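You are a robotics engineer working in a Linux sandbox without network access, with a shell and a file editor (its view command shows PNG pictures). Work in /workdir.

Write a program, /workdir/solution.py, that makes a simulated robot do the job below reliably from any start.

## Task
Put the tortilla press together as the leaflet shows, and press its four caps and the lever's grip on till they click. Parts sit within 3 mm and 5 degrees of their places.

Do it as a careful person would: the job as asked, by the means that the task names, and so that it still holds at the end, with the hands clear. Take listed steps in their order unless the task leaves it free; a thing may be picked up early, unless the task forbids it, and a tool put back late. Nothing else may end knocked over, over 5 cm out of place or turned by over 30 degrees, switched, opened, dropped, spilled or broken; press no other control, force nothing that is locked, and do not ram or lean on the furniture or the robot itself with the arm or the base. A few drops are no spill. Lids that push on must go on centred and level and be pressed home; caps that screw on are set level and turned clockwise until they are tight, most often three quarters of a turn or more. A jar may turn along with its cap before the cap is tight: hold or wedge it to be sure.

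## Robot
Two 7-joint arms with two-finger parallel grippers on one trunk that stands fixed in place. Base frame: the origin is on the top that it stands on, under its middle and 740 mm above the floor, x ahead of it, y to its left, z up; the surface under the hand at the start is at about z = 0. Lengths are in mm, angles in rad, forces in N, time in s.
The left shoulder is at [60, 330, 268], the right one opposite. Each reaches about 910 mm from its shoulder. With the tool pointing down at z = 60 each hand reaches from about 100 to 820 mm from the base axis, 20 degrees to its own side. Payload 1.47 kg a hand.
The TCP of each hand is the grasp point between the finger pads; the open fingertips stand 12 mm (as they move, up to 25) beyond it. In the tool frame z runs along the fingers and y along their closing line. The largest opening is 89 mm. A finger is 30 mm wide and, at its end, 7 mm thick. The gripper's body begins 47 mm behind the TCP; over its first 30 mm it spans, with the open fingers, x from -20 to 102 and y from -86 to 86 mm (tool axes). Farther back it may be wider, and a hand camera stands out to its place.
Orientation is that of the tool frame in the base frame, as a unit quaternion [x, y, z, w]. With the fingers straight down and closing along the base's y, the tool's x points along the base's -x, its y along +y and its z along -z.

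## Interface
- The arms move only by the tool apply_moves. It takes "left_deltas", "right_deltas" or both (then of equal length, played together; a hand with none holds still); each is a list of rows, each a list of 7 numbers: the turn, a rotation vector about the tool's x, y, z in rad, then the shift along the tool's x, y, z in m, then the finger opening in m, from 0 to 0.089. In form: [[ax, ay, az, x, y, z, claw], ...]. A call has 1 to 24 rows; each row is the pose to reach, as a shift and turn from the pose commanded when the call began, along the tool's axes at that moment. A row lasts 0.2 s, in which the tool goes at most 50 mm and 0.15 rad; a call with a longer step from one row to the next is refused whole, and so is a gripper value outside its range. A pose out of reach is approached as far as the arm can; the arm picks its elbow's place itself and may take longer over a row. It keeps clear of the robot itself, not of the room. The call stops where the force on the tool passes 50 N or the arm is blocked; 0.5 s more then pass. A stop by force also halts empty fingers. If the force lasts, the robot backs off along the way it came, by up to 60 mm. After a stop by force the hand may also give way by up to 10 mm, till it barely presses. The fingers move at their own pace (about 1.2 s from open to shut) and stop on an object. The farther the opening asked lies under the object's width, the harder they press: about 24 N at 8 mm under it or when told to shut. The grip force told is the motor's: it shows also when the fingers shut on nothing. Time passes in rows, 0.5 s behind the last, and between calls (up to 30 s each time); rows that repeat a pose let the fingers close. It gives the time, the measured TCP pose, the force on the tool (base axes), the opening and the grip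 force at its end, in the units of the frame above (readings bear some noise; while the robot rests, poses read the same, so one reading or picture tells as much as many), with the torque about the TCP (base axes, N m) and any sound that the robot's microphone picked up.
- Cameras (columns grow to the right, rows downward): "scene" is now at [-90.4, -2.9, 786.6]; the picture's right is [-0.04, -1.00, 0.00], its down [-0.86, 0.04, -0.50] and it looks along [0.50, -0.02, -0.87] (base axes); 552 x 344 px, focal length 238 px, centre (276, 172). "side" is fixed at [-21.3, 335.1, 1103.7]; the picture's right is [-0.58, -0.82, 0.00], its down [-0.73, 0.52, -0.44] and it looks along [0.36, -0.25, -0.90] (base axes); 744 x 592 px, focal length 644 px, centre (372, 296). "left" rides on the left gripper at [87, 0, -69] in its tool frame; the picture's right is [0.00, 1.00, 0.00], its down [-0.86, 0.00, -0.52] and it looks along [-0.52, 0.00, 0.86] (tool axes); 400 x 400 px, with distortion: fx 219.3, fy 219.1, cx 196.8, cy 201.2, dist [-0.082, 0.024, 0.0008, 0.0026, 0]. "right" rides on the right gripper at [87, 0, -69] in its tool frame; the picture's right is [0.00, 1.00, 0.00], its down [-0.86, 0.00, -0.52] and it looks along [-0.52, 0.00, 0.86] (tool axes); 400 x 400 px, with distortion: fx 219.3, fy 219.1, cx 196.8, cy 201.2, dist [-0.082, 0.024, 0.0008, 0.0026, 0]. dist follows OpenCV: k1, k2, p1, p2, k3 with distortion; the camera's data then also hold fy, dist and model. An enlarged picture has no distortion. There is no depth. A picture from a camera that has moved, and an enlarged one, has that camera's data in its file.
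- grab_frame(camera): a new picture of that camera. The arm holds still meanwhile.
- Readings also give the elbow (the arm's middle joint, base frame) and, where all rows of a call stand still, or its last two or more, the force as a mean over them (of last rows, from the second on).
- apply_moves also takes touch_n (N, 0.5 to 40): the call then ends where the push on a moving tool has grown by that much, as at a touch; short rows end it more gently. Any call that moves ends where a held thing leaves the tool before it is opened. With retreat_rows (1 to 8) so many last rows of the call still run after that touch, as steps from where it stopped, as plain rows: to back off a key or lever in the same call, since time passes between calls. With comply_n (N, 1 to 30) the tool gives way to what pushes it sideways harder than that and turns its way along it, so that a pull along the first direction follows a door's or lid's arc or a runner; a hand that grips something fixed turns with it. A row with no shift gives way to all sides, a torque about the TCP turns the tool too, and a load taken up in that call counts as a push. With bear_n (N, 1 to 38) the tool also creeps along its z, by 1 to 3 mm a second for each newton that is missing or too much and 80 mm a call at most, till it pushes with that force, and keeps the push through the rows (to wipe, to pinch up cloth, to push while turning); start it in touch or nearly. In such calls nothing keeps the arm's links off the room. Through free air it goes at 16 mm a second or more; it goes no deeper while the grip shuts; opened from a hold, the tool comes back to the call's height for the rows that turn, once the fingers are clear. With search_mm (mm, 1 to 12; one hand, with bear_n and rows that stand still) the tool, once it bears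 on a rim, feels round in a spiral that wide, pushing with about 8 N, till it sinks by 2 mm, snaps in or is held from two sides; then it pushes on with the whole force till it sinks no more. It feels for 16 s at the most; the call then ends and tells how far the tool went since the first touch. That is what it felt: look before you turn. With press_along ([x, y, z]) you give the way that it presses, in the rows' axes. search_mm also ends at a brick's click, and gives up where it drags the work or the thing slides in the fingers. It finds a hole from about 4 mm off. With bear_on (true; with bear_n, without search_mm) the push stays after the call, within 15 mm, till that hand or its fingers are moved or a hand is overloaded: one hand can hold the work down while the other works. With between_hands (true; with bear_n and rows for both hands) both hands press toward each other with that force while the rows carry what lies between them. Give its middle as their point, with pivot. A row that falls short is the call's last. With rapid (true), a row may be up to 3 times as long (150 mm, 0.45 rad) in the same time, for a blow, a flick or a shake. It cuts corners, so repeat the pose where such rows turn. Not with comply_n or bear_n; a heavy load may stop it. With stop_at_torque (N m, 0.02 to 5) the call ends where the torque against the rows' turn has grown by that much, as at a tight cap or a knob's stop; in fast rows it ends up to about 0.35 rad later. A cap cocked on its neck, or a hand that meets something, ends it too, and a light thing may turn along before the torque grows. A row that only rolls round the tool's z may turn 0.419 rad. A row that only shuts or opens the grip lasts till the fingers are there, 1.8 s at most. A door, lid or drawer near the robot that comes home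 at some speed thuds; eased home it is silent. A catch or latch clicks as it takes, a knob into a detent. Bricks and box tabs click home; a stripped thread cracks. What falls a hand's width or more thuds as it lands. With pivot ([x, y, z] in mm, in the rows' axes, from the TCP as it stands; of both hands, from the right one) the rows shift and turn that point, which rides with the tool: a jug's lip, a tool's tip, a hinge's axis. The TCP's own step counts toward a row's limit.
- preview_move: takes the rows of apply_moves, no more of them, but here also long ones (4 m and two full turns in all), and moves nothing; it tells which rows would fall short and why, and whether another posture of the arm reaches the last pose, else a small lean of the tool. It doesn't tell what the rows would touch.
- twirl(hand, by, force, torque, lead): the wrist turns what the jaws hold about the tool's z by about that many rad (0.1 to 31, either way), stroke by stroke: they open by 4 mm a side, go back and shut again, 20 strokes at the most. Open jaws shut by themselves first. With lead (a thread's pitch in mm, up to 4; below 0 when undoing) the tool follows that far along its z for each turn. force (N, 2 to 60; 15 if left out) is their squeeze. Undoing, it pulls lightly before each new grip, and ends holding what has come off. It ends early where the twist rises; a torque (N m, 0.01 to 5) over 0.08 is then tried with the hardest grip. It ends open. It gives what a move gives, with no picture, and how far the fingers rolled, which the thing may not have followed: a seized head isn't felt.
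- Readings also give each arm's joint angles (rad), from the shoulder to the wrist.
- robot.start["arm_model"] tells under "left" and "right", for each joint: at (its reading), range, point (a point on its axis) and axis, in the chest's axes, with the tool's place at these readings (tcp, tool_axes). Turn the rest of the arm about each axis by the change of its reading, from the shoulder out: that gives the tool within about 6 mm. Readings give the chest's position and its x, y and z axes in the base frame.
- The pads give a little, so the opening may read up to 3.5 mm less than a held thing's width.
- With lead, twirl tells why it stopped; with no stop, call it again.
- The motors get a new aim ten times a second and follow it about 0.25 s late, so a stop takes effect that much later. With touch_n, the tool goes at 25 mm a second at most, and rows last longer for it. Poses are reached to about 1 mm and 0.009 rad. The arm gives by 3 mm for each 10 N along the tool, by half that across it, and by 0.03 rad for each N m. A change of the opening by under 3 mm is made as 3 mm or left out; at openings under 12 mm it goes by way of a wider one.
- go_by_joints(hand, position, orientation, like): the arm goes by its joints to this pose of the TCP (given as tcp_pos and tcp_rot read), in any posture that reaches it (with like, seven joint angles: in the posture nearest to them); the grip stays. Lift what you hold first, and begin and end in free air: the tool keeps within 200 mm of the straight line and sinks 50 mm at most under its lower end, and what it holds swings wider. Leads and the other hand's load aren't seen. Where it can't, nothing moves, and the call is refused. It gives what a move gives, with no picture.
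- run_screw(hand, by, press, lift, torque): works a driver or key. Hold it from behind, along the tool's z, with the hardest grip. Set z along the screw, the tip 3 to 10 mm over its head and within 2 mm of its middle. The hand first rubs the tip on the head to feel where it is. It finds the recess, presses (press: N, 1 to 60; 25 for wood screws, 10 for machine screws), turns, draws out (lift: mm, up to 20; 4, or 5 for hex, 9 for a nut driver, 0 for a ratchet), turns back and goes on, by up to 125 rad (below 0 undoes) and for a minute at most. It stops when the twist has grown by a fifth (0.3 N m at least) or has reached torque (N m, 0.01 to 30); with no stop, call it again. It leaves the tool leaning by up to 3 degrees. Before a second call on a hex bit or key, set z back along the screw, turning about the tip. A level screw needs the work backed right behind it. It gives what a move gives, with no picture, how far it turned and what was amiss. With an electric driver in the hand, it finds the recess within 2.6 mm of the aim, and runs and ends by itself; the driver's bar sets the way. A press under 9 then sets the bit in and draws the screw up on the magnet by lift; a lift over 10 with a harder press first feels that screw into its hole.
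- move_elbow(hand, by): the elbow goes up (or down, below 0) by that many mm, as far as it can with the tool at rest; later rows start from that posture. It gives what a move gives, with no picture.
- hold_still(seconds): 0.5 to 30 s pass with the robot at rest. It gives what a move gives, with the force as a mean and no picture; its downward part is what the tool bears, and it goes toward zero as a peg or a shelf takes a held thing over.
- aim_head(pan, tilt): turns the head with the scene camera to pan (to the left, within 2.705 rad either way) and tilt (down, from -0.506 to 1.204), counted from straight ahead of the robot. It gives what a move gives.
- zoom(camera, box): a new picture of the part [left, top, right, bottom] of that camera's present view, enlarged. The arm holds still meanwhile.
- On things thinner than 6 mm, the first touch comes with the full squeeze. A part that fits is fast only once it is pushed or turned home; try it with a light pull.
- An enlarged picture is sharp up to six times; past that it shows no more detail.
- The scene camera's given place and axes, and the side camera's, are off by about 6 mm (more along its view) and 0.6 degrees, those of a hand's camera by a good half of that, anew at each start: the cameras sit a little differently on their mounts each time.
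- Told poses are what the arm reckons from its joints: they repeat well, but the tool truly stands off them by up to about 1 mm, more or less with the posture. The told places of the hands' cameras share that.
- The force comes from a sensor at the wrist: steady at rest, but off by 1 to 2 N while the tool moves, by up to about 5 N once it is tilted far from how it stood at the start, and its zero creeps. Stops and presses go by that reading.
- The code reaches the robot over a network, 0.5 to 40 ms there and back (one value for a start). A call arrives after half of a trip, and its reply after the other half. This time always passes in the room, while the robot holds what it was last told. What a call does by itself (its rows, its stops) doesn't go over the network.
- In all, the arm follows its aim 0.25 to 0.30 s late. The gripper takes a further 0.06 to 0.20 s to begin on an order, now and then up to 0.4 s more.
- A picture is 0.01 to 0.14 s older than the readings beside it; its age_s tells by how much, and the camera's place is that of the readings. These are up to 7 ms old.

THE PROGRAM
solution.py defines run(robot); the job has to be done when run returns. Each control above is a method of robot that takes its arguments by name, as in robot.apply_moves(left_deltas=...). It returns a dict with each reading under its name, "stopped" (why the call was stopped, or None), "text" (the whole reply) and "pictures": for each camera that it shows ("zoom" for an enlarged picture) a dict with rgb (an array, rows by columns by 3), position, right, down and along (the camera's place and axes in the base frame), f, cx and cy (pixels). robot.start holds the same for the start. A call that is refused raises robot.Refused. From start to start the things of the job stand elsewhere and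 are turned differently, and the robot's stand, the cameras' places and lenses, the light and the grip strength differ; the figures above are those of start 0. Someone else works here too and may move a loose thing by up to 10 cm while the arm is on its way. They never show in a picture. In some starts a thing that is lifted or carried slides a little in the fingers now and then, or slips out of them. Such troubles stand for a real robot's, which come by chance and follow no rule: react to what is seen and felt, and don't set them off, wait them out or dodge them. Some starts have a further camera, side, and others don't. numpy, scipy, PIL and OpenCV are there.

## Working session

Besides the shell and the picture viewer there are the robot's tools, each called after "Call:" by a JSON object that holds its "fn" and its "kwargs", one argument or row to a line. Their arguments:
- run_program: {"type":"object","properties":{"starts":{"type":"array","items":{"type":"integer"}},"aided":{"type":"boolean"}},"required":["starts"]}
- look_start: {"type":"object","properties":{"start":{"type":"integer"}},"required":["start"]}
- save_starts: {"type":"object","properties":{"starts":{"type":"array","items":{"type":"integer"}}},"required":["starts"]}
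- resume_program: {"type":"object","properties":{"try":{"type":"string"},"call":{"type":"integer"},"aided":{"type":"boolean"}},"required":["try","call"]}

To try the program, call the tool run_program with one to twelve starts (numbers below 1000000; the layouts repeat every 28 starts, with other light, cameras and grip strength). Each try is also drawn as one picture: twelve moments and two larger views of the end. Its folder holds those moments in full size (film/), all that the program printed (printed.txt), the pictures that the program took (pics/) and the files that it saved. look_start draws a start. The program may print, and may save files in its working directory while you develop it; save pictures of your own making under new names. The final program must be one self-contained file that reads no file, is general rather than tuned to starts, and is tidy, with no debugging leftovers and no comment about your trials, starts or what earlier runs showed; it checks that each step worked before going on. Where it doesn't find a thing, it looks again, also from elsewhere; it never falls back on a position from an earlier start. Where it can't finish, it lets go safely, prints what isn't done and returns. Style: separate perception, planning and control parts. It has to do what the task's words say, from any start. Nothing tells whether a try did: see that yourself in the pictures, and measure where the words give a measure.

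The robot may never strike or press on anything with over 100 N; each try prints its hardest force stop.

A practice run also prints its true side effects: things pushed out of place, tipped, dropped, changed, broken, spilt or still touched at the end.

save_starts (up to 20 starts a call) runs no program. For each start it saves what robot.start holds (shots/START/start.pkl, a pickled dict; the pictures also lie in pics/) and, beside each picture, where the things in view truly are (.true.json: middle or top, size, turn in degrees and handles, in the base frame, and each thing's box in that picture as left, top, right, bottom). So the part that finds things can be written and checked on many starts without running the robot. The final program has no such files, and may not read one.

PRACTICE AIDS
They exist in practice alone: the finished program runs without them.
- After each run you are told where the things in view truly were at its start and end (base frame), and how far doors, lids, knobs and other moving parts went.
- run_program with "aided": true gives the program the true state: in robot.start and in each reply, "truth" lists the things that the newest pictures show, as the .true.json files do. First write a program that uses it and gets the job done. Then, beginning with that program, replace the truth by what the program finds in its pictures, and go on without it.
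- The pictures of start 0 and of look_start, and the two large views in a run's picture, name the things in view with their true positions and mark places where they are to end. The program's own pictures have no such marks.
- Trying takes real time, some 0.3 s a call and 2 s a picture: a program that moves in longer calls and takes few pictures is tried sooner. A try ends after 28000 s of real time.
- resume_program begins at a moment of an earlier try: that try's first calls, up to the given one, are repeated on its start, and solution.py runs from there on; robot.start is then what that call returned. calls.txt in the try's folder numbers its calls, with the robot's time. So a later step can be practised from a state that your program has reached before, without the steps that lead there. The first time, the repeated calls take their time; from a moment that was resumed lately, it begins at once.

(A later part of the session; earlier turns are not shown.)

```bash
cd /workdir && cat src/3_planning.py
```

```text
# ======================================================================================
# Planning: postures, clearance, viewpoints, grasps and routes
# ======================================================================================

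SIDES = ("left", "right")
WIDE_OPEN = 89.0
AMPLE, NARROW, RELEASE = 16.0, 7.0, 12.0        # how much wider than a part the fingers open to take it and to let go
MOST_LEAN = rad(68)
CAMERA_PLACE = np.array([87.0, 0.0, -70.0])
WALL_RIGHT, WALL_AHEAD = 620.0, 345.0       # from the board's middle to the window sills
MAST_FOOT = Thing("mast", np.eye(4), Shape(rod(50, 0, 135), Box((-100, 75), (-25, 25), (50, 135))))
MAST = Thing("mast", np.eye(4), Shape(*MAST_FOOT.shape.solids, Box((-110, 25), (-25, 25), (135, 700)),
                                      Box((-160, 0), (-80, 80), (700, 870))))
SHOULDERS = [Thing("shoulder", level([60, y, 0]), Shape(rod(62, 0, 320))) for y in (330, -330)]
HUBS = [(360, 60, 240), (340, 260, 300)]        # for the left arm
TRAVEL_FLOOR = 100.0        # the hand swings over this height, clear of whatever may have been moved

# The right arm, stretched upward, from its shoulder: joints below the link, its two ends, its radius.
LINKS = [(0, (0, 0, -240), (0, 0, -110), 70), (1, (0, 0, -110), (0, 0, 0), 50), (1, (0, 0, 0), (0, 30, 0), 52),
         (2, (0, 30, 0), (0, 85, 0), 50), (2, (0, 85, 0), (0, 70, 110), 42), (2, (0, 60, 115), (0, 0, 135), 46),
         (2, (0, 0, 135), (0, 0, 200), 46), (3, (0, 0, 200), (52, 0, 293), 46), (3, (52, 10, 293), (52, -30, 293), 46),
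         (4, (52, -30, 293), (52, -85, 293), 46), (4, (52, -85, 293), (-10, -60, 390), 40),
         (4, (-10, -60, 390), (-25, 0, 420), 42), (4, (-25, 0, 420), (-25, 0, 480), 42),
         (5, (-25, 0, 480), (-25, 60, 560), 38), (5, (-25, 60, 560), (-25, 65, 635), 36),
         (6, (-25, 40, 635), (-25, -10, 635), 42), (6, (-25, 0, 635), (-101, 0, 635), 44),
         (6, (-101, 0, 625), (-101, 0, 700), 44)]

# The faces that a part is held by: how far apart they are, their middle, and how far from it they reach.
# Its flanks lie across its y, its ends across its z.
Faces = collections.namedtuple("Faces", "width middle reach")
FLANKS = {"pin": Faces(16.0, 19.5 * Z, 6.5), "cap": Faces(31.0, 6.2 * Z, 6.2), "grip": Faces(32.0, 20 * Z, 12),
          "block": Faces(21.6, ORIGIN, 10), "leaf": Faces(31.6, 12 * Z - 13 * X, 6),
          "lever": Faces(21.6, 7 * Z - 113 * X, 6)}
ENDS = {"pin": Faces(27.0, 13.5 * Z, 4), "cap": Faces(14.0, 7 * Z, 4), "grip": Faces(36.0, 18 * Z, 4),
        "lever": Faces(12.6, 7 * Z - 113 * X, 10)}
ALONG = {"leaf": (0, 25), "lever": (0, 27, -27, 54, -54)}       # how far from the middle a long part may be held

# Tilts in degrees to leave a part at: upright, about to fall upright, lying, about to fall over, upside down.
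RESTING = {"cap": [[0], [15, -15, 30, -30, 45, -45], [90, -90], [180]],
           "grip": [[0], [15, -15], [90, -90], [105, -105, 120, -120], [180]],
           "pin": [[0], [90, -90], [105, -105, 120, -120], [180]],
           "lever": [[0], [25, -25, 50, -50], [115, -115]]}


class Kinematics:
    """One arm's joints, worked out from the model that the robot tells."""

    def __init__(self, start, side):
        model = start["arm_model"][side]
        chest = pose(start["chest position"], rot(rotvec(np.transpose(start["chest axes"]))))
        self.ranges = np.array(model["range"])
        self.points, self.axes = carry(chest, model["point"]), unit(np.array(model["axis"]) @ chest[:3, :3].T)
        self.tip = chest @ pose(model["tcp"], rot(rotvec(np.transpose(model["tool_axes"]))))
        self.tip, self.points, self.axes = self.forward(-np.array(model["at"]))
        self.sense = np.sign(self.axes[0, 2])
        balls = [(link, self.points[0] + place * [1, self.sense, 1], radius)
                 for link, a, b, radius in LINKS for place in np.linspace(a, b, 4)]
        self.links, self.centres, self.radii = (np.array(column) for column in zip(*balls))

    def frames(self, joints):
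        frames = [np.eye(4)]
        for point, axis, joint in zip(self.points, self.axes, joints):
            turn = rot(axis * joint)
            frames.append(frames[-1] @ pose(point - turn @ point, turn))
        return np.array(frames)

    def forward(self, joints):
        """The tool's pose, a point on each joint's axis, and the axes."""
        frames = self.frames(joints)
        turn = functools.partial(np.einsum, "nij,nj->ni", frames[:7, :3, :3])
        return frames[7] @ self.tip, turn(self.points) + frames[:7, :3, 3], turn(self.axes)

    def balls(self, joints):
        frames = self.frames(joints)[self.links]
        return np.einsum("nij,nj->ni", frames[:, :3, :3], self.centres) + frames[:, :3, 3]

    def solve(self, tool):
        """Joints that reach the pose with the elbow upright and well off their limits, or None."""
        toward = tool[:3, 3] - 250 * tool[:3, 2] - self.points[0]
        joints = np.array([self.sense * np.arctan2(toward[1], toward[0]), 0, 0, 2.1, 0, 1, 0])
        joints[6] = self.sense * rotvec(self.forward(joints)[0][:3, :3].T @ tool[:3, :3])[2]
        for _ in range(40):
            now, points, axes = self.forward(joints)
            error = twist_between(now, tool, ORIGIN) / [300, 300, 300, 1, 1, 1]
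            if norm(error) < 1e-3:
                joints[6] = (joints[6] + np.pi) % (2 * np.pi) - np.pi
                room = np.minimum(joints - self.ranges[:, 0], self.ranges[:, 1] - joints)
                return joints if (room > [0.3, 0.1, 0, 0.08, 0.9, 0.1, 0.2]).all() and joints[3] > 0.55 else None
            slope = np.r_[np.cross(axes, now[:3, 3] - points).T / 300, axes.T] * [1, 1, 0, 1, 1, 1, 1]
            step = slope.T @ np.linalg.solve(slope @ slope.T + 1e-3 * np.eye(6), error)
            joints = joints + step * min(1, 0.4 / np.abs(step).max())
        return None


def awkwardness(joints):
    """A cost for a stretched or folded arm, and for a wrist that is twisted or nearly straight."""
    excess = [1.3 - joints[3], joints[3] - 2.8, abs(joints[4]) - 1.0, 0.5 - joints[5], 1.5 * (abs(joints[6]) - 2.1)]
    return 3 * float(np.square(np.maximum(excess, 0)).sum())


def crowding(gaps, least, ample):
    """A cost that is nothing from the ample gap on, and endless under the least."""
    gaps = np.atleast_1d(gaps)
    return np.inf if gaps.min() < least else float((np.maximum((ample - gaps) / (ample - least), 0) ** 2).sum())


def gap_between(a, b):
    gap = b.distance(a.surface).min()
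    return min(gap, a.distance(b.surface).min()) if gap < 25 else gap


class Bench:
    """What is known of the things on the bench."""

    def __init__(self):
        self.base = self.board = None
        self.fixed, self.loose = [], []
        self.fitted = {}        # by step: the part, with its pose on the base

    def on_base(self, part):
        return part.at(self.base.pose @ part.pose)

    def press(self):
        return [self.base] + [self.on_base(part) for part in self.fitted.values()] if self.base else []

    def is_on_press(self, thing):
        own = carry(inverse(self.base.pose), thing.centre)
        return self.base.shape.bounds.distance(own[None] * [1, 1, 0] + 30 * Z)[0] < 0 and own[2] > 25

    def move_base(self, base):
        """Takes the base to stand at a new pose, with all that lies on it."""
        change = base.pose @ inverse(self.base.pose)
        self.loose = [thing.at(change @ thing.pose) if self.is_on_press(thing) else thing for thing in self.loose]
        self.base = base

    def fallen(self, part):
        """The part where it would land if it fell straight down."""
        height = part.centre[2] - part.surface[:, 2].min()
        path = part.centre - np.outer(np.arange(max(1.0, part.centre[2] - height)), Z)
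        return part.at(shifted(part.pose, first_landed(path, self.things(), height) - part.centre))

    def things(self, without=None):
        things = self.press() + self.fixed + self.loose + [self.board]
        return [thing for thing in things if thing and thing is not without]

    def walls(self):
        """Planes, as a normal toward the robot and an offset."""
        if not self.board:
            return np.array([[0, 0, -1, -2000.0]])
        x, y, _ = self.board.pose[:3, 3]
        return np.array([[0, 1, 0, y - WALL_RIGHT], [-1, 0, 0, -x - WALL_AHEAD]])

    def is_within(self, place):
        """Whether a part may lie at this place."""
        return (BENCH_TOP.distance(place[None])[0] < 0 < min(own.distance(place[None])[0] for own in SHOULDERS)
                and (self.walls() @ np.r_[place, -1]).min() > -10)

    def is_sunk(self, thing):
        """Whether the thing reaches into the bench or the board, as no real one does."""
        return min(thing.surface[:, 2].min(), self.board.distance(thing.surface).min()) < -4.5


class Clearance:
    """Rates poses of one arm by how near they come to the bench, the things on it and the robot itself."""

    def __init__(self, bench, arm, other, without=None):
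        self.side, self.model, self.things, self.walls = arm.side, arm.model, bench.things(without), bench.walls()
        self.robot = [MAST, Thing("hand", other.tool), fingers(other.tool, other.opening)]
        self.centres, self.radii = other.model.balls(other.joints), other.model.radii

    def gaps(self, mover, balls, floor):
        """The mover's gaps to the floor and the things, and those to the walls and the robot."""
        points, low = mover.surface, self.model.links <= 2
        centres, radii = np.r_[self.centres, balls[low]], np.r_[self.radii, self.model.radii[low]]
        near = [points[:, 2].min() - floor] + [gap_between(mover, thing) for thing in self.things]
        far = [(points @ self.walls[:, :3].T - self.walls[:, 3]).min(), (mover.distance(centres, 100) - radii).min()]
        return np.array(near), np.array(far + [gap_between(mover, thing) for thing in self.robot])

    def of_links(self, balls):
        moving = self.model.links > 2
        balls, radii = balls[moving], self.model.radii[moving]
        gaps = [(thing.distance(balls, 100) - radii).min() for thing in self.things + self.robot]
        gaps += [(balls[:, 2] - radii).min(), ((balls @ self.walls[:, :3].T - self.walls[:, 3]).min(1) - radii).min()]
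        apart = (norm(balls[:, None] - self.centres, axis=2) - radii[:, None] - self.radii).min()
        return crowding(gaps, 8, 35) + crowding(apart, 20, 60)

    def of_hand(self, tool, balls, opening, spare=0.0, held=None, floor=0.0):
        movers = [(Thing("hand", tool), 5, 20), (fingers(tool, opening), 1, 4)]
        cost = 0.0
        for mover, least, ample in movers + ([(held.at(tool @ held.pose), 1, 4)] if held else []):
            near, far = self.gaps(mover, balls, floor)
            cost += crowding(near - spare, least, ample) + crowding(far, 10, 35)
            if cost == np.inf:
                break
        return cost

    def in_reach(self, tool):
        joints = self.model.solve(tool)
        return joints is not None and self.of_links(self.model.balls(joints)) < np.inf

    def of_posture(self, tool, opening, spare=0.0, held=None):
        """The cost of standing at the tool's pose."""
        joints = self.model.solve(tool)
        if joints is None:
            return np.inf
        balls = self.model.balls(joints)
        cost = awkwardness(joints) + self.of_links(balls)
        return cost + self.of_hand(tool, balls, opening, spare, held) if cost < np.inf else cost

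    def of_approach(self, tool, opening):
        """The cost of working at the tool's pose, and of coming and going."""
        cost = 0.0
        for distance in (0, 20, 55, 110):
            cost = max(cost, self.of_posture(shifted(tool, distance * outward(tool)), opening))
            if cost == np.inf:
                break
        return cost

    def lets_shut(self, tool, width):
        return all(gap_between(fingers(tool, width), thing) > 1 for thing in self.things)

    def allows_sweep(self, start, end, opening, spare, held):
        """Whether the arm may go straight from one set of joints to the other."""
        for joints in np.linspace(start, end, 2 + int(np.abs(end - start) @ [14, 14, 8, 10, 6, 6, 4])):
            balls, tool = self.model.balls(joints), self.model.forward(joints)[0]
            if self.of_links(balls) + self.of_hand(tool, balls, opening, spare, held, TRAVEL_FLOOR) == np.inf:
                return False
        return True

    def way_up(self, tool, height, opening, held):
        """A pose at this height that the tool can rise to in a straight line, or None."""
        rise = height - tool[2, 3]
        if rise < 1:
            return tool
        inward = unit(([360, 0, 0] - tool[:3, 3]) * [1, 1, 0] + 1e-6)
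        for way in (outward(tool), Z, Z + 0.4 * inward, Z + inward):
            if all(self.of_posture(shifted(tool, distance / way[2] * way), opening, held=held) < np.inf
                   for distance in np.linspace(rise, 0, 1 + int(rise / 40), endpoint=False)):
                return shifted(tool, rise / way[2] * way)
        return None


def outward(tool):
    """The way that the hand leaves a part by: halfway between up and back, in the plane of the pads."""
    way = Z - tool[:3, 2]
    return unit(way - (way @ tool[:3, 1]) * tool[:3, 1])


def plan_route(clearance, arm, goal):
    """Where to rise to, the pose over the goal, and the joints to swing through from one to the other; or None.
    Where there is no room to swing straight there, the wrist turns at a hub in the open."""
    way_up = functools.cache(lambda end, height: clearance.way_up((arm.aim, goal)[end], height, arm.opening, arm.held))
    for hub, spare, height in itertools.product((None, *HUBS), (10, 3), (0, 140, 165, 190, 220, 270, 340)):
        start, end = way_up(0, height), way_up(1, height)
        if start is None or end is None:
            continue
        stops = [arm.joints if start is arm.aim else arm.model.solve(start), arm.model.solve(end)]
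        if hub:
            stops[1:1] = 2 * [arm.model.solve(pose(hub * side_signs(arm.side), pointing_down(np.pi)))]
        if any(joints is None for joints in stops):
            continue
        if hub:
            stops[1:3] = np.r_[stops[1][:6], stops[0][6]], np.r_[stops[2][:6], stops[3][6]]
        if all(clearance.allows_sweep(*leg, arm.opening, spare, arm.held) for leg in itertools.pairwise(stops)):
            return start, end, stops[1:]
    return None


def side_signs(side):
    """What the left arm's places are multiplied by for this arm."""
    return np.array([1, 1 if side == "left" else -1, 1])


def standing(arm, tool, opening):
    """The arm as it would stand, empty-handed, at this pose."""
    return types.SimpleNamespace(side=arm.side, model=arm.model, tool=tool, aim=tool, joints=arm.model.solve(tool),
                                 opening=opening, held=None)


def parked(arm):
    """The arm high over its own side, out of the head's view and the other arm's way."""
    signs = side_signs(arm.side)
    return standing(arm, pose([300, 330, 520] * signs, pointing_down(-signs[1] * np.pi / 2)), WIDE_OPEN)


Viewpoint = collections.namedtuple("Viewpoint", "cost tool ray")


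def plan_viewpoints(clearance, thing, elevations):
    """Tool poses from which the hand's camera sees the thing, the best first."""
    options, distance, screens = [], 185 + 0.9 * thing.shape.radius, [*clearance.things, MAST, *SHOULDERS]
    for azimuth, elevation, farther in itertools.product(circle(12), rad(elevations), (0, 80)):
        ray = heading(azimuth) * np.cos(elevation) - Z * np.sin(elevation)
        eye, turn = thing.centre - (distance + farther) * ray, pointing_down(azimuth, elevation - rad(69))
        tool = pose(eye - turn @ CAMERA_PLACE, turn)
        cost = clearance.of_posture(tool, WIDE_OPEN, 12)
        if cost < np.inf:
            points = thing.surface[::5]
            hidden = np.any([other.hides(eye, points, -1) for other in screens], axis=0).mean()
            options.append(Viewpoint(cost + 12 * hidden + farther / 60 + abs(elevation - rad(64)), tool, ray))
    return sorted(options, key=lambda option: option.cost)


def next_viewpoint(options, rays, tool, wanted=None):
    """The best viewpoint that differs from the rays taken so far, lies near the tool, and looks as wanted."""
    def cost(option):
        alike = sum(8 * max(0.0, 0.6 - angle(option.ray, ray)) for ray in rays)
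        unwanted = 0 if wanted is None else 6 * angle(option.ray, wanted)
        return option.cost + alike + unwanted + 0.3 * norm(rotvec(option.tool[:3, :3] @ tool[:3, :3].T))
    return min(options, key=cost)


def held_faces(held):
    """The faces that the pads bear on, for a part that has this pose in the tool's frame."""
    return (ENDS if held.kind in ENDS and abs(held.axis[1]) > 0.7 else FLANKS)[held.kind]


class Grasps:
    """The ways to hold one kind of part by its flanks or its ends, as tool poses in the part's frame, `pitch` degrees
    apart. Those of one turn are parallel; those of one family differ only in depth."""

    def __init__(self, kind, by_ends, pitch, along=0):
        self.width, middle, reach = (ENDS if by_ends else FLANKS)[kind]
        pitches = [tilt for tilt in range(0, 360, pitch) if kind not in LARGE or (tilt + 15) % 180 <= 30]
        turns = [rot(X * by_ends * np.pi / 2) @ pointing_down(yaw, tilt)
                 for yaw in circle(1 if kind in ROUND and not by_ends else 2) for tilt in rad(pitches)]
        self.middles, rows = [pose(middle + along * X - fingertip(self.width) * turn[:, 2], turn) for turn in turns], []
        for family, (turn, aside) in enumerate(itertools.product(range(len(turns)), range(-12, 13, 3))):
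            line = spread(-reach, reach, 0.5)[:, None] * (Z if by_ends else turns[turn][2])
            for depth in np.arange(-6, 14, 0.5):
                tool = self.middles[turn] @ pose([aside, 0, depth])
                borne = 0.5 * ((np.abs(line[:, 0] - aside) < 13.5) & (line[:, 2] < depth - 1.5)).sum()
                fouls = kind == "leaf" and fingers(tool, self.width).surface[:, 2].min() < middle[2] - reach + 1.5
                if 4.5 + 2 * by_ends <= borne <= 18 and not fouls:
                    cost = 0.4 * max(0, 9 - borne) - 0.03 * borne + abs(aside) / 5 + abs(along) / 8 + by_ends
                    rows.append((tool, turn, family, cost))
        self.tools, self.turns, self.families, self.costs = (np.array(column) for column in zip(*rows))
        solids = [*SHAPES["hand"].solids, *finger_shape(int(self.width)).solids]
        corners = np.array([corner for solid in solids for corner in itertools.product(*zip(solid.low, solid.high))])
        self.corners = np.array([carry(tool, corners) for tool in self.tools], np.float32)

    def rate(self, frame, floor, most_lean):
        """Each grasp's cost for leaning when the part has this pose; endless if the hand dips under the floor."""
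        lowest = (self.corners @ frame[2, :3]).min(1) + frame[2, 3]
        lean = np.arccos(np.clip(-self.tools[:, :3, 2] @ frame[2, :3], -1, 1))
        return np.where((lowest > floor + 1.8) & (lean < most_lean), lean + 3 * lean ** 2, np.inf)


@functools.cache
def grasps_of(kind, fine):
    return [Grasps(kind, by_ends, 5 if fine else 15, along)
            for by_ends in (False, True)[:1 + (kind in ENDS)] for along in ALONG.get(kind, [0])]


def same_looking(part, fine=False):
    """The poses at which the part would lie just as it does."""
    if part.kind in ROUND:
        lean = np.arctan2(part.axis[1], part.axis[0]) if abs(part.axis[2]) < 0.995 else 0.0
        frame = pose(part.pose[:3, 3], rot(swing(Z, part.axis)) @ rot(Z * lean))
        return [frame @ level(ORIGIN, turn) for turn in circle(48 if fine else 16)]
    return [part.pose @ pose(ORIGIN, rot(X * turn)) for turn in circle(4 if part.kind == "block" else 1)]


# Poses to leave a part at, alike but for their yaw; the height that the hand stays over; how far it may lean.
Goal = collections.namedtuple("Goal", "poses floor lean cost", defaults=[MOST_LEAN, 0.0])
Transfer = collections.namedtuple("Transfer", "cost side pick place opening part")


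class Access:
    """What it costs one arm to work at a part that has one pose, grasp by grasp; worked out when asked for."""

    def __init__(self, clearance, grasps, frame, barred):
        self.clearance, self.grasps, self.frame, self.barred = clearance, grasps, frame, barred
        self.in_reach = functools.cache(lambda turn: clearance.in_reach(frame @ grasps.middles[turn]))
        self.cost = functools.cache(self.work_out)

    def tool(self, grasp):
        return self.frame @ self.grasps.tools[grasp]

    def work_out(self, grasp, spare):
        if not self.in_reach(self.grasps.turns[grasp]) or is_barred(self.barred, self.clearance.side, self.tool(grasp)):
            return np.inf
        cost = self.clearance.of_approach(self.tool(grasp), self.grasps.width + spare)
        return cost if cost == np.inf or self.clearance.lets_shut(self.tool(grasp), self.grasps.width) else np.inf


def plan_transfer(clearances, part, goals, barred, fine=False):
    """The best way to take the part to one of the goals with one of the arms, or None.
    A fine search takes long, but finds the narrow ways that there are in tight corners."""
    options = []
    for grasps, clearance in itertools.product(grasps_of(part.kind, fine), clearances):
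        picks = [Access(clearance, grasps, frame, barred) for frame in same_looking(part, fine)]
        at_picks = [grasps.costs + grasps.rate(pick.frame, part.surface[:, 2].min(), MOST_LEAN) for pick in picks]
        for goal in goals:
            places = [Access(clearance, grasps, frame, barred) for frame in goal.poses]
            at_goal = grasps.rate(goal.poses[0], goal.floor, goal.lean)
            for pick, at_pick in zip(picks, at_picks):
                costs = at_pick + 1.5 * at_goal + goal.cost
                order = np.argsort(costs)[:np.isfinite(costs).sum()]
                options += [(costs[grasp], grasp, pick, places)
                            for grasp in order[np.unique(grasps.families[order], return_index=True)[1]]]
    best = Transfer(np.inf, *[None] * 5)
    for cost, grasp, pick, places in sorted(options, key=lambda option: option[0]):
        if cost > best.cost - 1.5:
            break
        if cost + pick.cost(grasp, NARROW) < best.cost:
            at_pick, spare = min((pick.cost(grasp, AMPLE), AMPLE), (pick.cost(grasp, NARROW) + 1, NARROW))
            place = min(places, key=lambda access: access.cost(grasp, RELEASE))
            cost += at_pick + place.cost(grasp, RELEASE)
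            if cost < best.cost:
                best = Transfer(cost, pick.clearance.side, pick.tool(grasp), place.tool(grasp),
                                pick.grasps.width + spare, part.at(pick.frame))
    return best if best.side else None


def plan_placing(clearance, held, frames, barred):
    """The best of the poses to leave a held part at, as the tool's pose there; or None."""
    tools = [frame @ inverse(held.pose) for frame in frames]
    leans = [angle(tool[:3, 2], -Z) for tool in tools]
    options = [(clearance.of_approach(tool, held_faces(held).width + RELEASE) + 3 * lean ** 2, tool)
               for tool, lean in zip(tools, leans) if lean < MOST_LEAN and not is_barred(barred, clearance.side, tool)]
    cost, tool = min(options, key=lambda option: option[0], default=(np.inf, None))
    return tool if cost < np.inf else None


def is_barred(barred, side, tool):
    """Whether the arm has failed at a pose like this one before."""
    return any(side == other and norm(twist_between(failed, tool, ORIGIN) / [20, 20, 20, 0.3, 0.3, 0.3]) < 1
               for other, failed in barred)


def pressing_pose(spot, turn):
    """The tool's pose, turned this way in the spot's frame, at which the lowest of the shut fingertips is on it."""
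    lowest = -np.sign(turn[2].round(6)) * [15, 7, fingertip(0)]
    return spot @ pose(-turn @ lowest, turn)


def plan_presses(bench, arms, spots, barred, lean):
    """For each of one or two spots (frames, z up) an arm and its pose; the first hand leans by so much, any way."""
    def cost(arm, tool, other):
        if is_barred(barred, arm.side, tool):
            return np.inf
        return Clearance(bench, arm, other).of_approach(shifted(tool, 5 * Z), 0)

    def ways(spot, arm, other):
        leans = [rot(heading(way) * lean) for way in circle(4)] if lean and spot is spots[0] else [np.eye(3)]
        tools = [pressing_pose(spot, pointing_down(yaw) @ turn) for yaw in circle(12) for turn in leans]
        trips = [norm(twist_between(arm.tool, tool, ORIGIN) / [300, 300, 300, 3, 3, 3]) for tool in tools]
        return [(cost(arm, tool, parked(other)) + trip, (arm, tool)) for tool, trip in zip(tools, trips)]

    options = [tuple(zip(*choice)) for order in (arms, arms[::-1])
               for choice in itertools.product(*map(ways, spots, order, order[::-1]))]
    least, best = np.inf, None
    for costs, presses in sorted(options, key=lambda option: sum(option[0])):
        total = sum(costs)
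        if total > least - 0.5 or total == np.inf:
            break
        for (first, first_tool), (second, tool) in itertools.pairwise(presses):
            other = standing(first, first_tool, 0)
            total += cost(second, tool, other)
            if total < least and not plan_route(Clearance(bench, second, other), parked(second), shifted(tool, 40 * Z)):
                total = np.inf
        if total < least:
            least, best = total, presses
    return best


def free_spots(bench, clearances, part, count=7):
    """Flat places in easy reach, with nothing about them, to put the part down on; the best first."""
    own = grid(220, 440, 0, step=20)
    inside = -Box((-160, 160), (-300, 300), (-500, 500)).distance(own)
    points = carry(bench.board.pose, own) * [1, 1, 0] + np.outer(inside > 0, BOARD_TOP * Z)
    others, radius = [thing for thing in bench.things(part) if thing is not bench.board], min(part.shape.radius, 60)
    room = np.min([thing.distance(points + 5 * Z, 150) for thing in others], axis=0) - radius
    easy = np.min([thing.distance(points + 5 * Z, 300) for thing in SHOULDERS + [MAST]], axis=0)
    usable = ((np.abs(inside) > 0.6 * radius + 8) & (room > 8) & (easy > 90) & (points[:, 0] < 500)
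              & ((inside < 0) | (own[:, 1] < 150)))
    costs = (norm(points - part.centre, axis=1) / 20 + np.abs(points[:, 1]) / 12
             - np.minimum(room, 50) - np.minimum(easy, 170) / 2)
    spots = []
    for point in points[usable][np.argsort(costs[usable])]:
        tools = [pose(point + 35 * Z, pointing_down(yaw)) for yaw in circle(4)]
        if len(spots) < count and all(norm(point - spot) > 70 for spot in spots) and any(
                clearance.of_approach(tool, 45) < 2 for clearance in clearances for tool in tools):
            spots.append(point)
    return spots


def resting_goal(bench, part, tilt, spot, cost):
    """The part tilted by so many degrees and standing on the spot, at any yaw at which it has room."""
    turn = rot((Y if part.kind in ROUND else X) * rad(tilt))
    offset = turn @ part.shape.centre * [1, 1, 0] + Z * (part.shape.surface @ turn[2]).min()
    frames = [level(spot, yaw) @ pose(-offset, turn) for yaw in circle(8)]
    if part.kind in LARGE:
        frames = [frame for frame in frames if all(
            gap_between(part.at(shifted(frame, 9 * Z)), thing) > 6 for thing in bench.things(part) + SHOULDERS)]
    return Goal(frames, spot[2], cost=cost)


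def resting_goals(bench, clearances, part):
    """Groups of goals at which to leave the part on the bench, from the most wanted to the least."""
    spots = free_spots(bench, clearances, part)
    for tilts in RESTING.get(part.kind, [[0]]):
        yield [resting_goal(bench, part, tilt, spot, 0.4 * rank) for tilt in tilts for rank, spot in enumerate(spots)]


def plan_move(bench, clearances, part, barred, fine):
    """A transfer that leaves the part on a free spot: upright, or else so that it can be stood up next."""
    better = []
    for goals in resting_goals(bench, clearances, part):
        while goals := [goal for goal in goals if goal.poses]:
            transfer = plan_transfer(clearances, part, goals, barred, fine)
            if not transfer:
                break
            left = part.at(transfer.place @ inverse(transfer.pick) @ transfer.part.pose)
            if abs(left.axis[2]) > 0.1 or plan_transfer(clearances, left, better, barred):
                return transfer
            goals = [goal._replace(poses=[frame for frame in goal.poses if sum(misfit(left, frame)[::2]) > 0.1])
                     for goal in goals]
        better += goals
    return None


def lined_up(tool, held, seat):
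    """The tool pose, nearest to the given one, that puts the held part on the seat."""
    now = tool @ held.pose
    if held.kind in ROUND:
        options = [pose(seat[:3, 3], rot(swing(now[:3, 2], seat[:3, 2])) @ now[:3, :3])]
    else:
        options = [seat, seat @ level(ORIGIN, np.pi)]
    return min(options, key=lambda frame: angle(frame[:3, 0], now[:3, 0])) @ inverse(held.pose)


def misfit(part, seat):
    """How far the part lies aside of the seat and over it, and by what angle it is turned from it."""
    own = part.at(inverse(seat) @ part.pose)
    shift = own.centre - part.shape.centre
    if part.kind in ROUND:
        turn = angle(own.axis, Z)
    else:
        flips = [level(ORIGIN, yaw) for yaw in circle(2 if part.kind == "block" else 1)]
        turn = min(norm(rotvec((frame @ flip)[:3, :3])) for frame in same_looking(own) for flip in flips)
    return norm(shift[:2]), shift[2], turn
```

```bash
cd /workdir && cat src/6_job.py
```

```text
# ======================================================================================
# The job
# ======================================================================================

# anchor: the step whose part carries the seat (else the base does); seat: the part's place on the anchor.
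# Heights over the seat: entry, where the part begins to go in; drop, where it is planned to be let go;
# floor, which the fingers stay over. lean: how far the hand may lean there, in degrees.
# push: the most force to press the part home with; clicks: whether it clicks when it is home.
Step = collections.namedtuple("Step", "name kind anchor seat entry drop floor lean push clicks")
# spot: a frame on the face to be pressed, z up; slack: how much higher the face may lie.
Push = collections.namedtuple("Push", "spot slack force")
CAP_DEPTH = 8.7


def cap_steps(posts, name):
    return [Step(f"cap {number} on the {name} posts", "cap", None, top - CAP_DEPTH * Z, CAP_DEPTH, 0, 0, 35, 43, True)
            for number, top in enumerate(posts, 1)]


STEPS = [
    Step("thickness pin", "pin", None, PIN_HOLE - 13 * Z, 13, 7.2, 25, 20, 12, False),
    Step("leaf", "leaf", None, 44 * Z, 22, 0, 6, 20, 0, False),
    *cap_steps(SHORT_POSTS, "short"),
    Step("wear block", "block", "leaf", 17 * Z, 12, 0, 1, 20, 0, False),
    Step("lever", "lever", None, np.array([110.0, 0, 73]), 22, 0, 0, 20, 0, False),
    *cap_steps(TALL_POSTS, "tall"),
    Step("grip", "grip", "lever", LEVER_PEG, 18, 0, 6, 35, 43, True),
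]
# A push on the grip would prise the lever's axle up against its caps, so the other hand holds the lever down.
BRACE, BRACE_PUSH = np.array([-25.0, 0, 13]), 31
PRISED = STEPS[5:]
ROUNDS = 20         # of looking and acting, for one step
PRESSES = 3         # for one part that does not click
HOVER = 14.0        # the gap under a held part when it is lined up
NUDGES = [(0, 0), (0, 0), (1.4, 0), (-1.4, 0), (0, 1.2), (0, -1.2)]     # along the tool's x and y, try by try


class Hands:
    """Picks parts up, puts them in or down, and presses them home."""

    def __init__(self, bench, pilot):
        self.bench, self.pilot = bench, pilot
        self.barred = []        # tool poses at which an arm has failed

    def go_near(self, arm, work, shift, past=False):
        """Takes the hand to the shift from a pose to work at: past the other arm, or once that is parked."""
        try:
            self.pilot.travel(arm, shifted(work, shift), past)
            if not arm.reaches(work):
                raise Setback(f"the {arm.side} arm cannot reach the place")
        except Setback:
            if not arm.held or arm.holds():
                self.barred.append((arm.side, work))
            raise

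    def pick(self, transfer, part):
        arm, out = self.pilot.arms[transfer.side], outward(transfer.pick)
        arm.grip(transfer.opening)
        self.go_near(arm, transfer.pick, 55 * out)
        found = track(transfer.part, [arm.look(about(part.surface, 12))], leeway((2, 2, 0.2), 0.3),
                      self.bench.things(part), grid(8, 8, 0, step=0.8))
        note("before pick", found, found.thing.centre - part.centre)
        if found.share < 0.3 or norm(found.thing.centre - part.centre) > 3.5:
            raise Setback(f"the {part.kind} has moved")
        target = found.thing.pose @ inverse(transfer.part.pose) @ transfer.pick
        arm.settle(shifted(target, 30 * out))
        if arm.feel_along((target[:3, 3] - arm.tool[:3, 3]) @ out * out, 4, 6):
            arm.move(shifted(arm.aim, out))
        if arm.is_at(target, 3, 0.05):
            faces = held_faces(part.at(inverse(target) @ found.thing.pose))
            arm.grip(faces.width - 10)
            held = inverse(arm.tool) @ found.thing.pose
            arm.held = part.at(shifted(held, -Y * carry(held, faces.middle)[1]))
            self.bench.loose.remove(part)
        note("picked", arm.opening, twist_between(target, arm.tool, ORIGIN))
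        if not arm.holds():
            self.barred.append((arm.side, transfer.pick))
            raise Setback(f"the fingers did not get hold of the {part.kind}")
        if self.bench.is_on_press(part) and arm.feel_along(8 * out, 2, 12):
            self.barred.append((arm.side, transfer.pick))
            self.let_go(arm)
            raise Setback(f"the {part.kind} is stuck")
        arm.glide(shifted(arm.aim, 40 * out), 10)
        return arm

    def look_at_hold(self, arm, seat):
        """Finds how the held part sits in the hand now; if it does, it gives the picture, which shows the seat too."""
        if not arm.holds():
            raise Setback(f"the {arm.held.kind} has slipped out")
        part = arm.held.at(arm.tool @ arm.held.pose)
        view = arm.look(about(np.r_[part.surface, part.at(seat).surface], 35))
        found = find_in_hand(arm.held, arm.tool, view, self.bench.things())
        held = arm.held.at(inverse(arm.tool) @ found.thing.pose)
        note("hold", found, twist_between(arm.held.pose, held.pose, held.shape.centre))
        if found.share < 0.3:
            return None
        arm.held = held
        return view

    def lower(self, arm, target, up, start, forces):
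        """Lines the hand up at the start height over the target, and goes down till it touches with one of the forces
        after the other; gives the height left, or None if there was no touch."""
        arm.settle(shifted(target, start * up))
        for force in forces:
            touched = arm.feel_along(((target[:3, 3] - arm.tool[:3, 3]) @ up - 6) * up, 2, force)
            height = (arm.tool[:3, 3] - target[:3, 3]) @ up
            note("lowered", touched, height, arm.reading("force"))
            if not arm.holds():
                raise Setback(f"the {arm.held.kind} has slipped out")
            if not touched or height < 3:
                break
        return height if touched else None

    def let_go(self, arm, frame=None):
        """Opens the fingers and backs away; the part is taken to stay at the frame, or where it is."""
        part = arm.held.at(arm.tool @ arm.held.pose if frame is None else frame)
        arm.grip(held_faces(arm.held).width + RELEASE)
        arm.held = None
        self.bench.loose.append(part)
        arm.glide(shifted(arm.aim, 40 * outward(arm.aim)), 10)
        return part

    def insert(self, arm, step, anchor, place):
        """Puts the held part on its seat, and gives it; or gives None and keeps it, if it will not go in."""
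        self.go_near(arm, place, (step.entry - step.drop + HOVER) * Z)
        for nudge in NUDGES:
            view = self.look_at_hold(arm, anchor.pose @ pose(step.seat))
            if view is None:
                return None
            others = self.bench.things() + [arm.held.at(arm.tool @ arm.held.pose)]
            found = track(anchor, [view], leeway((3, 3, 0.1), (0.05, 0.05, 0.3)), others, grid(5, 5, 0, step=0.8),
                          each_view=FIXED)
            note("anchor", found, found.thing.centre - anchor.centre)
            if found.share < 0.25:
                raise Setback("the press is not where it was")
            seat = found.thing.pose @ pose(step.seat)
            target, up = lined_up(arm.aim, arm.held, seat), seat[:3, 2]
            target = shifted(target, np.cross(up, np.cross(target[:3, :2] @ nudge, up)))
            rest = max(0.0, seat[2, 3] + step.floor - fingers(target, arm.opening).surface[:, 2].min())
            if rest > step.entry - 4 or not arm.is_at(target, 100, 0.3):
                return None
            height = self.lower(arm, target, up, step.entry + 4, (5, 11))
            if height is not None and height < rest + min(5.0, (step.entry - rest) / 2):
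                if rest > 0:        # the fingertips rest on the press, and need room to open
                    arm.move(shifted(arm.aim, 1.5 * up))
                return self.let_go(arm, target @ arm.held.pose)
            arm.glide(shifted(arm.aim, (step.entry + HOVER - (height or -6)) * up), 5)
        return None

    def set_down(self, arm, place):
        """Leaves the held part on the bench, with the hand about at the place."""
        frame = place @ arm.held.pose
        self.go_near(arm, place, 30 * Z)
        self.look_at_hold(arm, frame)
        target = lined_up(arm.aim, arm.held, frame)
        if not arm.is_at(target, 100, 0.3):
            target = shifted(arm.aim, (frame[2, 3] - (arm.aim @ arm.held.pose)[2, 3]) * Z)
        self.lower(arm, target, Z, min(20.0, arm.aim[2, 3] - target[2, 3]), (5,))
        return self.let_go(arm)

    def put_away(self, arm):
        """Leaves the held part on any free spot."""
        part = arm.held.at(arm.tool @ arm.held.pose)
        clearance = self.pilot.clearance(arm)
        for goals in resting_goals(self.bench, [clearance], part):
            place = plan_placing(clearance, arm.held, [frame for goal in goals for frame in goal.poses], self.barred)
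            if place is not None:
                return self.set_down(arm, place)
        raise Setback(f"there is no place to put the {part.kind} down")

    def press(self, pushes):
        """Presses with the tips of the shut fingers. Where there are two pushes, the first lasts through the second."""
        arms, spots, up = list(self.pilot.arms.values()), [push.spot for push in pushes], pushes[-1].spot[:3, 2]
        plan = next(filter(None, (plan_presses(self.bench, arms, spots, self.barred, lean)
                                  for lean in rad([0, 18, 30]))), None)
        if plan is None:
            raise Setback("the hands cannot get at the place to press")
        for number, (arm, target) in enumerate(plan):
            arm.grip(0)
            if len(plan) > 1 or not arm.is_at(shifted(target, 40 * up), 30, 0.15):
                self.go_near(arm, target, 40 * up, past=number > 0)
        for (arm, target), push in zip(plan, pushes):
            arm.settle(shifted(target, push.slack * up))
            zero = arm.reading("force")
            touched = arm.feel_along(-(push.slack + 5) * up, 2, 3)
            note("touch", touched, (arm.tool[:3, 3] - target[:3, 3]) @ up)
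            if not touched:
                break
            arm.bear(-up, push.force, zero)
        for arm, target in plan[::-1]:
            arm.glide(shifted(target, 35 * up), 8)
        for arm, _ in plan[1:]:
            self.pilot.park(arm)

    def back_off(self):
        """After a setback: opens fingers that have lost their part, and lifts hands that are low."""
        for arm in self.pilot.arms.values():
            if arm.held and not arm.holds():
                self.bench.loose.append(self.bench.fallen(arm.held.at(arm.tool @ arm.held.pose)))
                arm.held = None
                arm.grip(arm.opening + RELEASE)
            if arm.tool[2, 3] < 180:
                arm.move(shifted(arm.aim, 45 * (Z if arm.held else outward(arm.aim))), 10)


class Job:
    """Puts the press together, one step after the other."""

    def __init__(self, robot):
        self.link, self.bench = Link(robot), Bench()
        self.pilot = Pilot(self.link, self.bench)
        self.scout, self.hands = Scout(self.link, self.bench, self.pilot), Hands(self.bench, self.pilot)
        self.surveyed, self.faults, self.trouble = False, {}, "it does not sit as it should"
        self.arm = self.pilot.arms["right"]                         # the arm that worked last
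        self.clicked, self.presses = set(), collections.Counter()   # by step, since its part was picked up
        self.retried = False                                        # whether the held part has had a second try

    def holder(self):
        return next((arm for arm in self.pilot.arms.values() if arm.held), None)

    def open_steps(self):
        return [step for step in STEPS if step.name not in self.bench.fitted]

    def wanted(self):
        """How many parts of each kind should lie loose."""
        kinds = collections.Counter(step.kind for step in self.open_steps())
        return kinds - collections.Counter(arm.held.kind for arm in self.pilot.arms.values() if arm.held)

    def anchor(self, step):
        return self.bench.on_base(self.bench.fitted[step.anchor]) if step.anchor else self.bench.base

    def seat(self, step):
        return self.anchor(step).pose @ pose(step.seat)

    def goal(self, step):
        seat = self.seat(step)
        turns = circle(12 if step.kind in ROUND else 2 if step.kind == "block" else 1)
        frames = [shifted(seat, step.drop * Z) @ level(ORIGIN, turn) for turn in turns]
        return Goal(frames, seat[2, 3] + step.floor, rad(step.lean))

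    def clearances(self, part):
        return [self.pilot.clearance(arm, part) for arm in (self.arm, self.pilot.other(self.arm))]

    def neighbours(self, part, within):
        """The small parts near this one, the nearest first."""
        gaps = {thing: gap_between(thing, part) for thing in self.bench.loose
                if thing is not part and thing.kind not in LARGE}
        return sorted((thing for thing in gaps if gaps[thing] < within), key=gaps.get)

    def plan_straight(self, step, part):
        return plan_transfer(self.clearances(part), part, [self.goal(step)], self.hands.barred)

    def plan_next(self, step, part):
        """The part to take next, how, and whether it then goes to its seat. A part that cannot go straight there
        is first stood on a free spot; one that cannot be taken at all is first rid of a neighbour."""
        transfer = self.plan_straight(step, part)
        if transfer:
            return part, transfer, True
        for fine, taken in itertools.product((False, True), [part, *self.neighbours(part, 50)]):
            transfer = plan_move(self.bench, self.clearances(taken), taken, self.hands.barred, fine)
            if transfer:
                return taken, transfer, False
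        return None, None, False

    def fetch(self, step, part):
        for neighbour in self.neighbours(part, 30 if self.plan_straight(step, part) else 50):
            self.scout.examine(self.arm, neighbour)
        taken, transfer, straight = self.plan_next(step, part)
        note("plan", taken, transfer, straight)
        if not transfer:
            self.hands.barred.clear()
            raise Setback(f"there is no way to take the {part.kind}")
        self.clicked.discard(step.name)
        self.presses[step.name], self.retried = 0, False
        self.arm = self.hands.pick(transfer, taken)
        if straight:
            self.deliver(self.arm, step, transfer.place)
        else:
            self.hands.set_down(self.arm, transfer.place)

    def deliver(self, arm, step, place=None):
        """Puts the held part on its seat, or else down again."""
        if place is None and arm.held.kind == step.kind:
            place = plan_placing(self.pilot.clearance(arm), arm.held, self.goal(step).poses, self.hands.barred)
        clicks = self.link.clicks
        part = None if place is None else self.hands.insert(arm, step, self.anchor(step), place)
        if part is None:
            self.hands.put_away(arm)
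            self.surveyed = False
        elif self.link.clicks > clicks:
            self.clicked.add(step.name)
        elif step.clicks:
            self.press(step, part)

    def press(self, step, part):
        pushes = [Push(part.pose @ pose(Z * part.shape.high[2]), step.entry + 2, step.push)]
        if step.anchor == "lever":
            pushes.insert(0, Push(self.anchor(step).pose @ pose(BRACE), 8, BRACE_PUSH))
        clicks = self.link.clicks
        try:
            self.hands.press(pushes)
            self.presses[step.name] += 1
        finally:
            if self.link.clicks > clicks:
                self.clicked.add(step.name)

    def check(self, step, found):
        """Notes the part as fitted if it sits as it should; tells whether it lies over its seat at least."""
        part, anchor = found.thing, self.anchor(step)
        if misfit(part, self.seat(step))[0] > 8:
            return False
        seen = fit(anchor, found.views, leeway((3, 3, 0.5), (0.1, 0.1, 0.5)), self.bench.things(), each_view=FIXED)
        seat = (seen.thing if seen.share > 0.3 else anchor).pose @ pose(step.seat)
        aside, over, turn = misfit(part, seat)
        shift, presses = carry(inverse(seat), part.centre) - part.shape.centre, self.presses[step.name]
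        home = not step.clicks or step.name in self.clicked or (presses >= 2 and over < 0.5)
        note("check", seen, aside, over, np.degrees(turn), home, shift)
        sits = aside < 3 and -5 < over < (2 if step.push else 2.5) and turn < rad(8 if step.kind == "block" else 4.5)
        if step.name in self.clicked or (sits and (home or presses >= PRESSES)):
            if not home:
                self.faults[step.name] = "it did not click"
            self.bench.loose.remove(part)
            frame = inverse(self.bench.base.pose) @ self.seat(step) @ pose(shift * [1, 1, 0])
            self.bench.fitted[step.name] = part.at(frame)
        return aside < 4 and -5 < over < step.entry - 2 and turn < rad(15)

    def advance(self, step):
        """Looks at how things stand, and does the next thing that the step needs."""
        if not self.surveyed:
            self.hands.back_off()
            hints = [Thing(step.kind, self.seat(step))] if self.scout.head.calibrated else []
            self.scout.survey(self.wanted(), hints)
            self.surveyed = True
        if self.holder():
            self.arm, self.retried = self.holder(), not self.retried
            return self.deliver(self.arm, step) if self.retried else self.hands.put_away(self.arm)
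        guesses = [thing for thing in self.bench.loose if thing.kind == step.kind]
        if not guesses:
            raise Setback(f"the {step.kind} is not to be seen")
        guess = min(guesses, key=lambda thing: norm(thing.centre - self.seat(step)[:3, 3]))
        if misfit(guess, self.seat(step))[0] > 8:
            transfer = self.plan_straight(step, guess)
            self.arm = self.pilot.arms[transfer.side if transfer else SIDES[bool(guess.centre[1] < 0)]]
        found = self.scout.examine(self.arm, guess)
        over_seat = self.check(step, found)
        if step.name in self.bench.fitted:
            return None
        if over_seat and step.push and self.presses[step.name] < PRESSES:
            return self.press(step, found.thing)
        return self.fetch(step, found.thing)

    def reopen(self, step):
        """Takes a step as not done, so that its part is looked at again."""
        if step.name in self.bench.fitted:
            self.bench.loose.append(self.bench.on_base(self.bench.fitted.pop(step.name)))
        self.clicked.discard(step.name)
        self.presses[step.name] = 0

    def withdraw(self):
        """Leaves the hands empty and clear of the work."""
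        for _ in range(3):
            with contextlib.suppress(Setback):
                self.hands.back_off()
                if self.holder():
                    self.hands.put_away(self.holder())
                self.pilot.park()
                return

    def work(self):
        rounds = collections.Counter()
        while self.open_steps() and rounds[self.open_steps()[0].name] < ROUNDS:
            step, pops = self.open_steps()[0], self.link.pops
            rounds[step.name] += 1
            note("STEP", step.name)
            try:
                self.advance(step)
            except Exception as setback:
                note("SETBACK", setback)
                self.surveyed, self.trouble = False, setback
            if self.link.pops > pops:
                for loosened in PRISED:
                    self.reopen(loosened)

    def do(self):
        self.work()
        self.withdraw()
        for step in self.open_steps():
            self.faults[step.name] = self.trouble if step is self.open_steps()[0] else "not begun"
        faults = [f"Not done: {name} ({why})" for name, why in self.faults.items()]
        print("\n".join(faults) or "The press is put together.")


def run(robot):
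    Job(robot).do()
```

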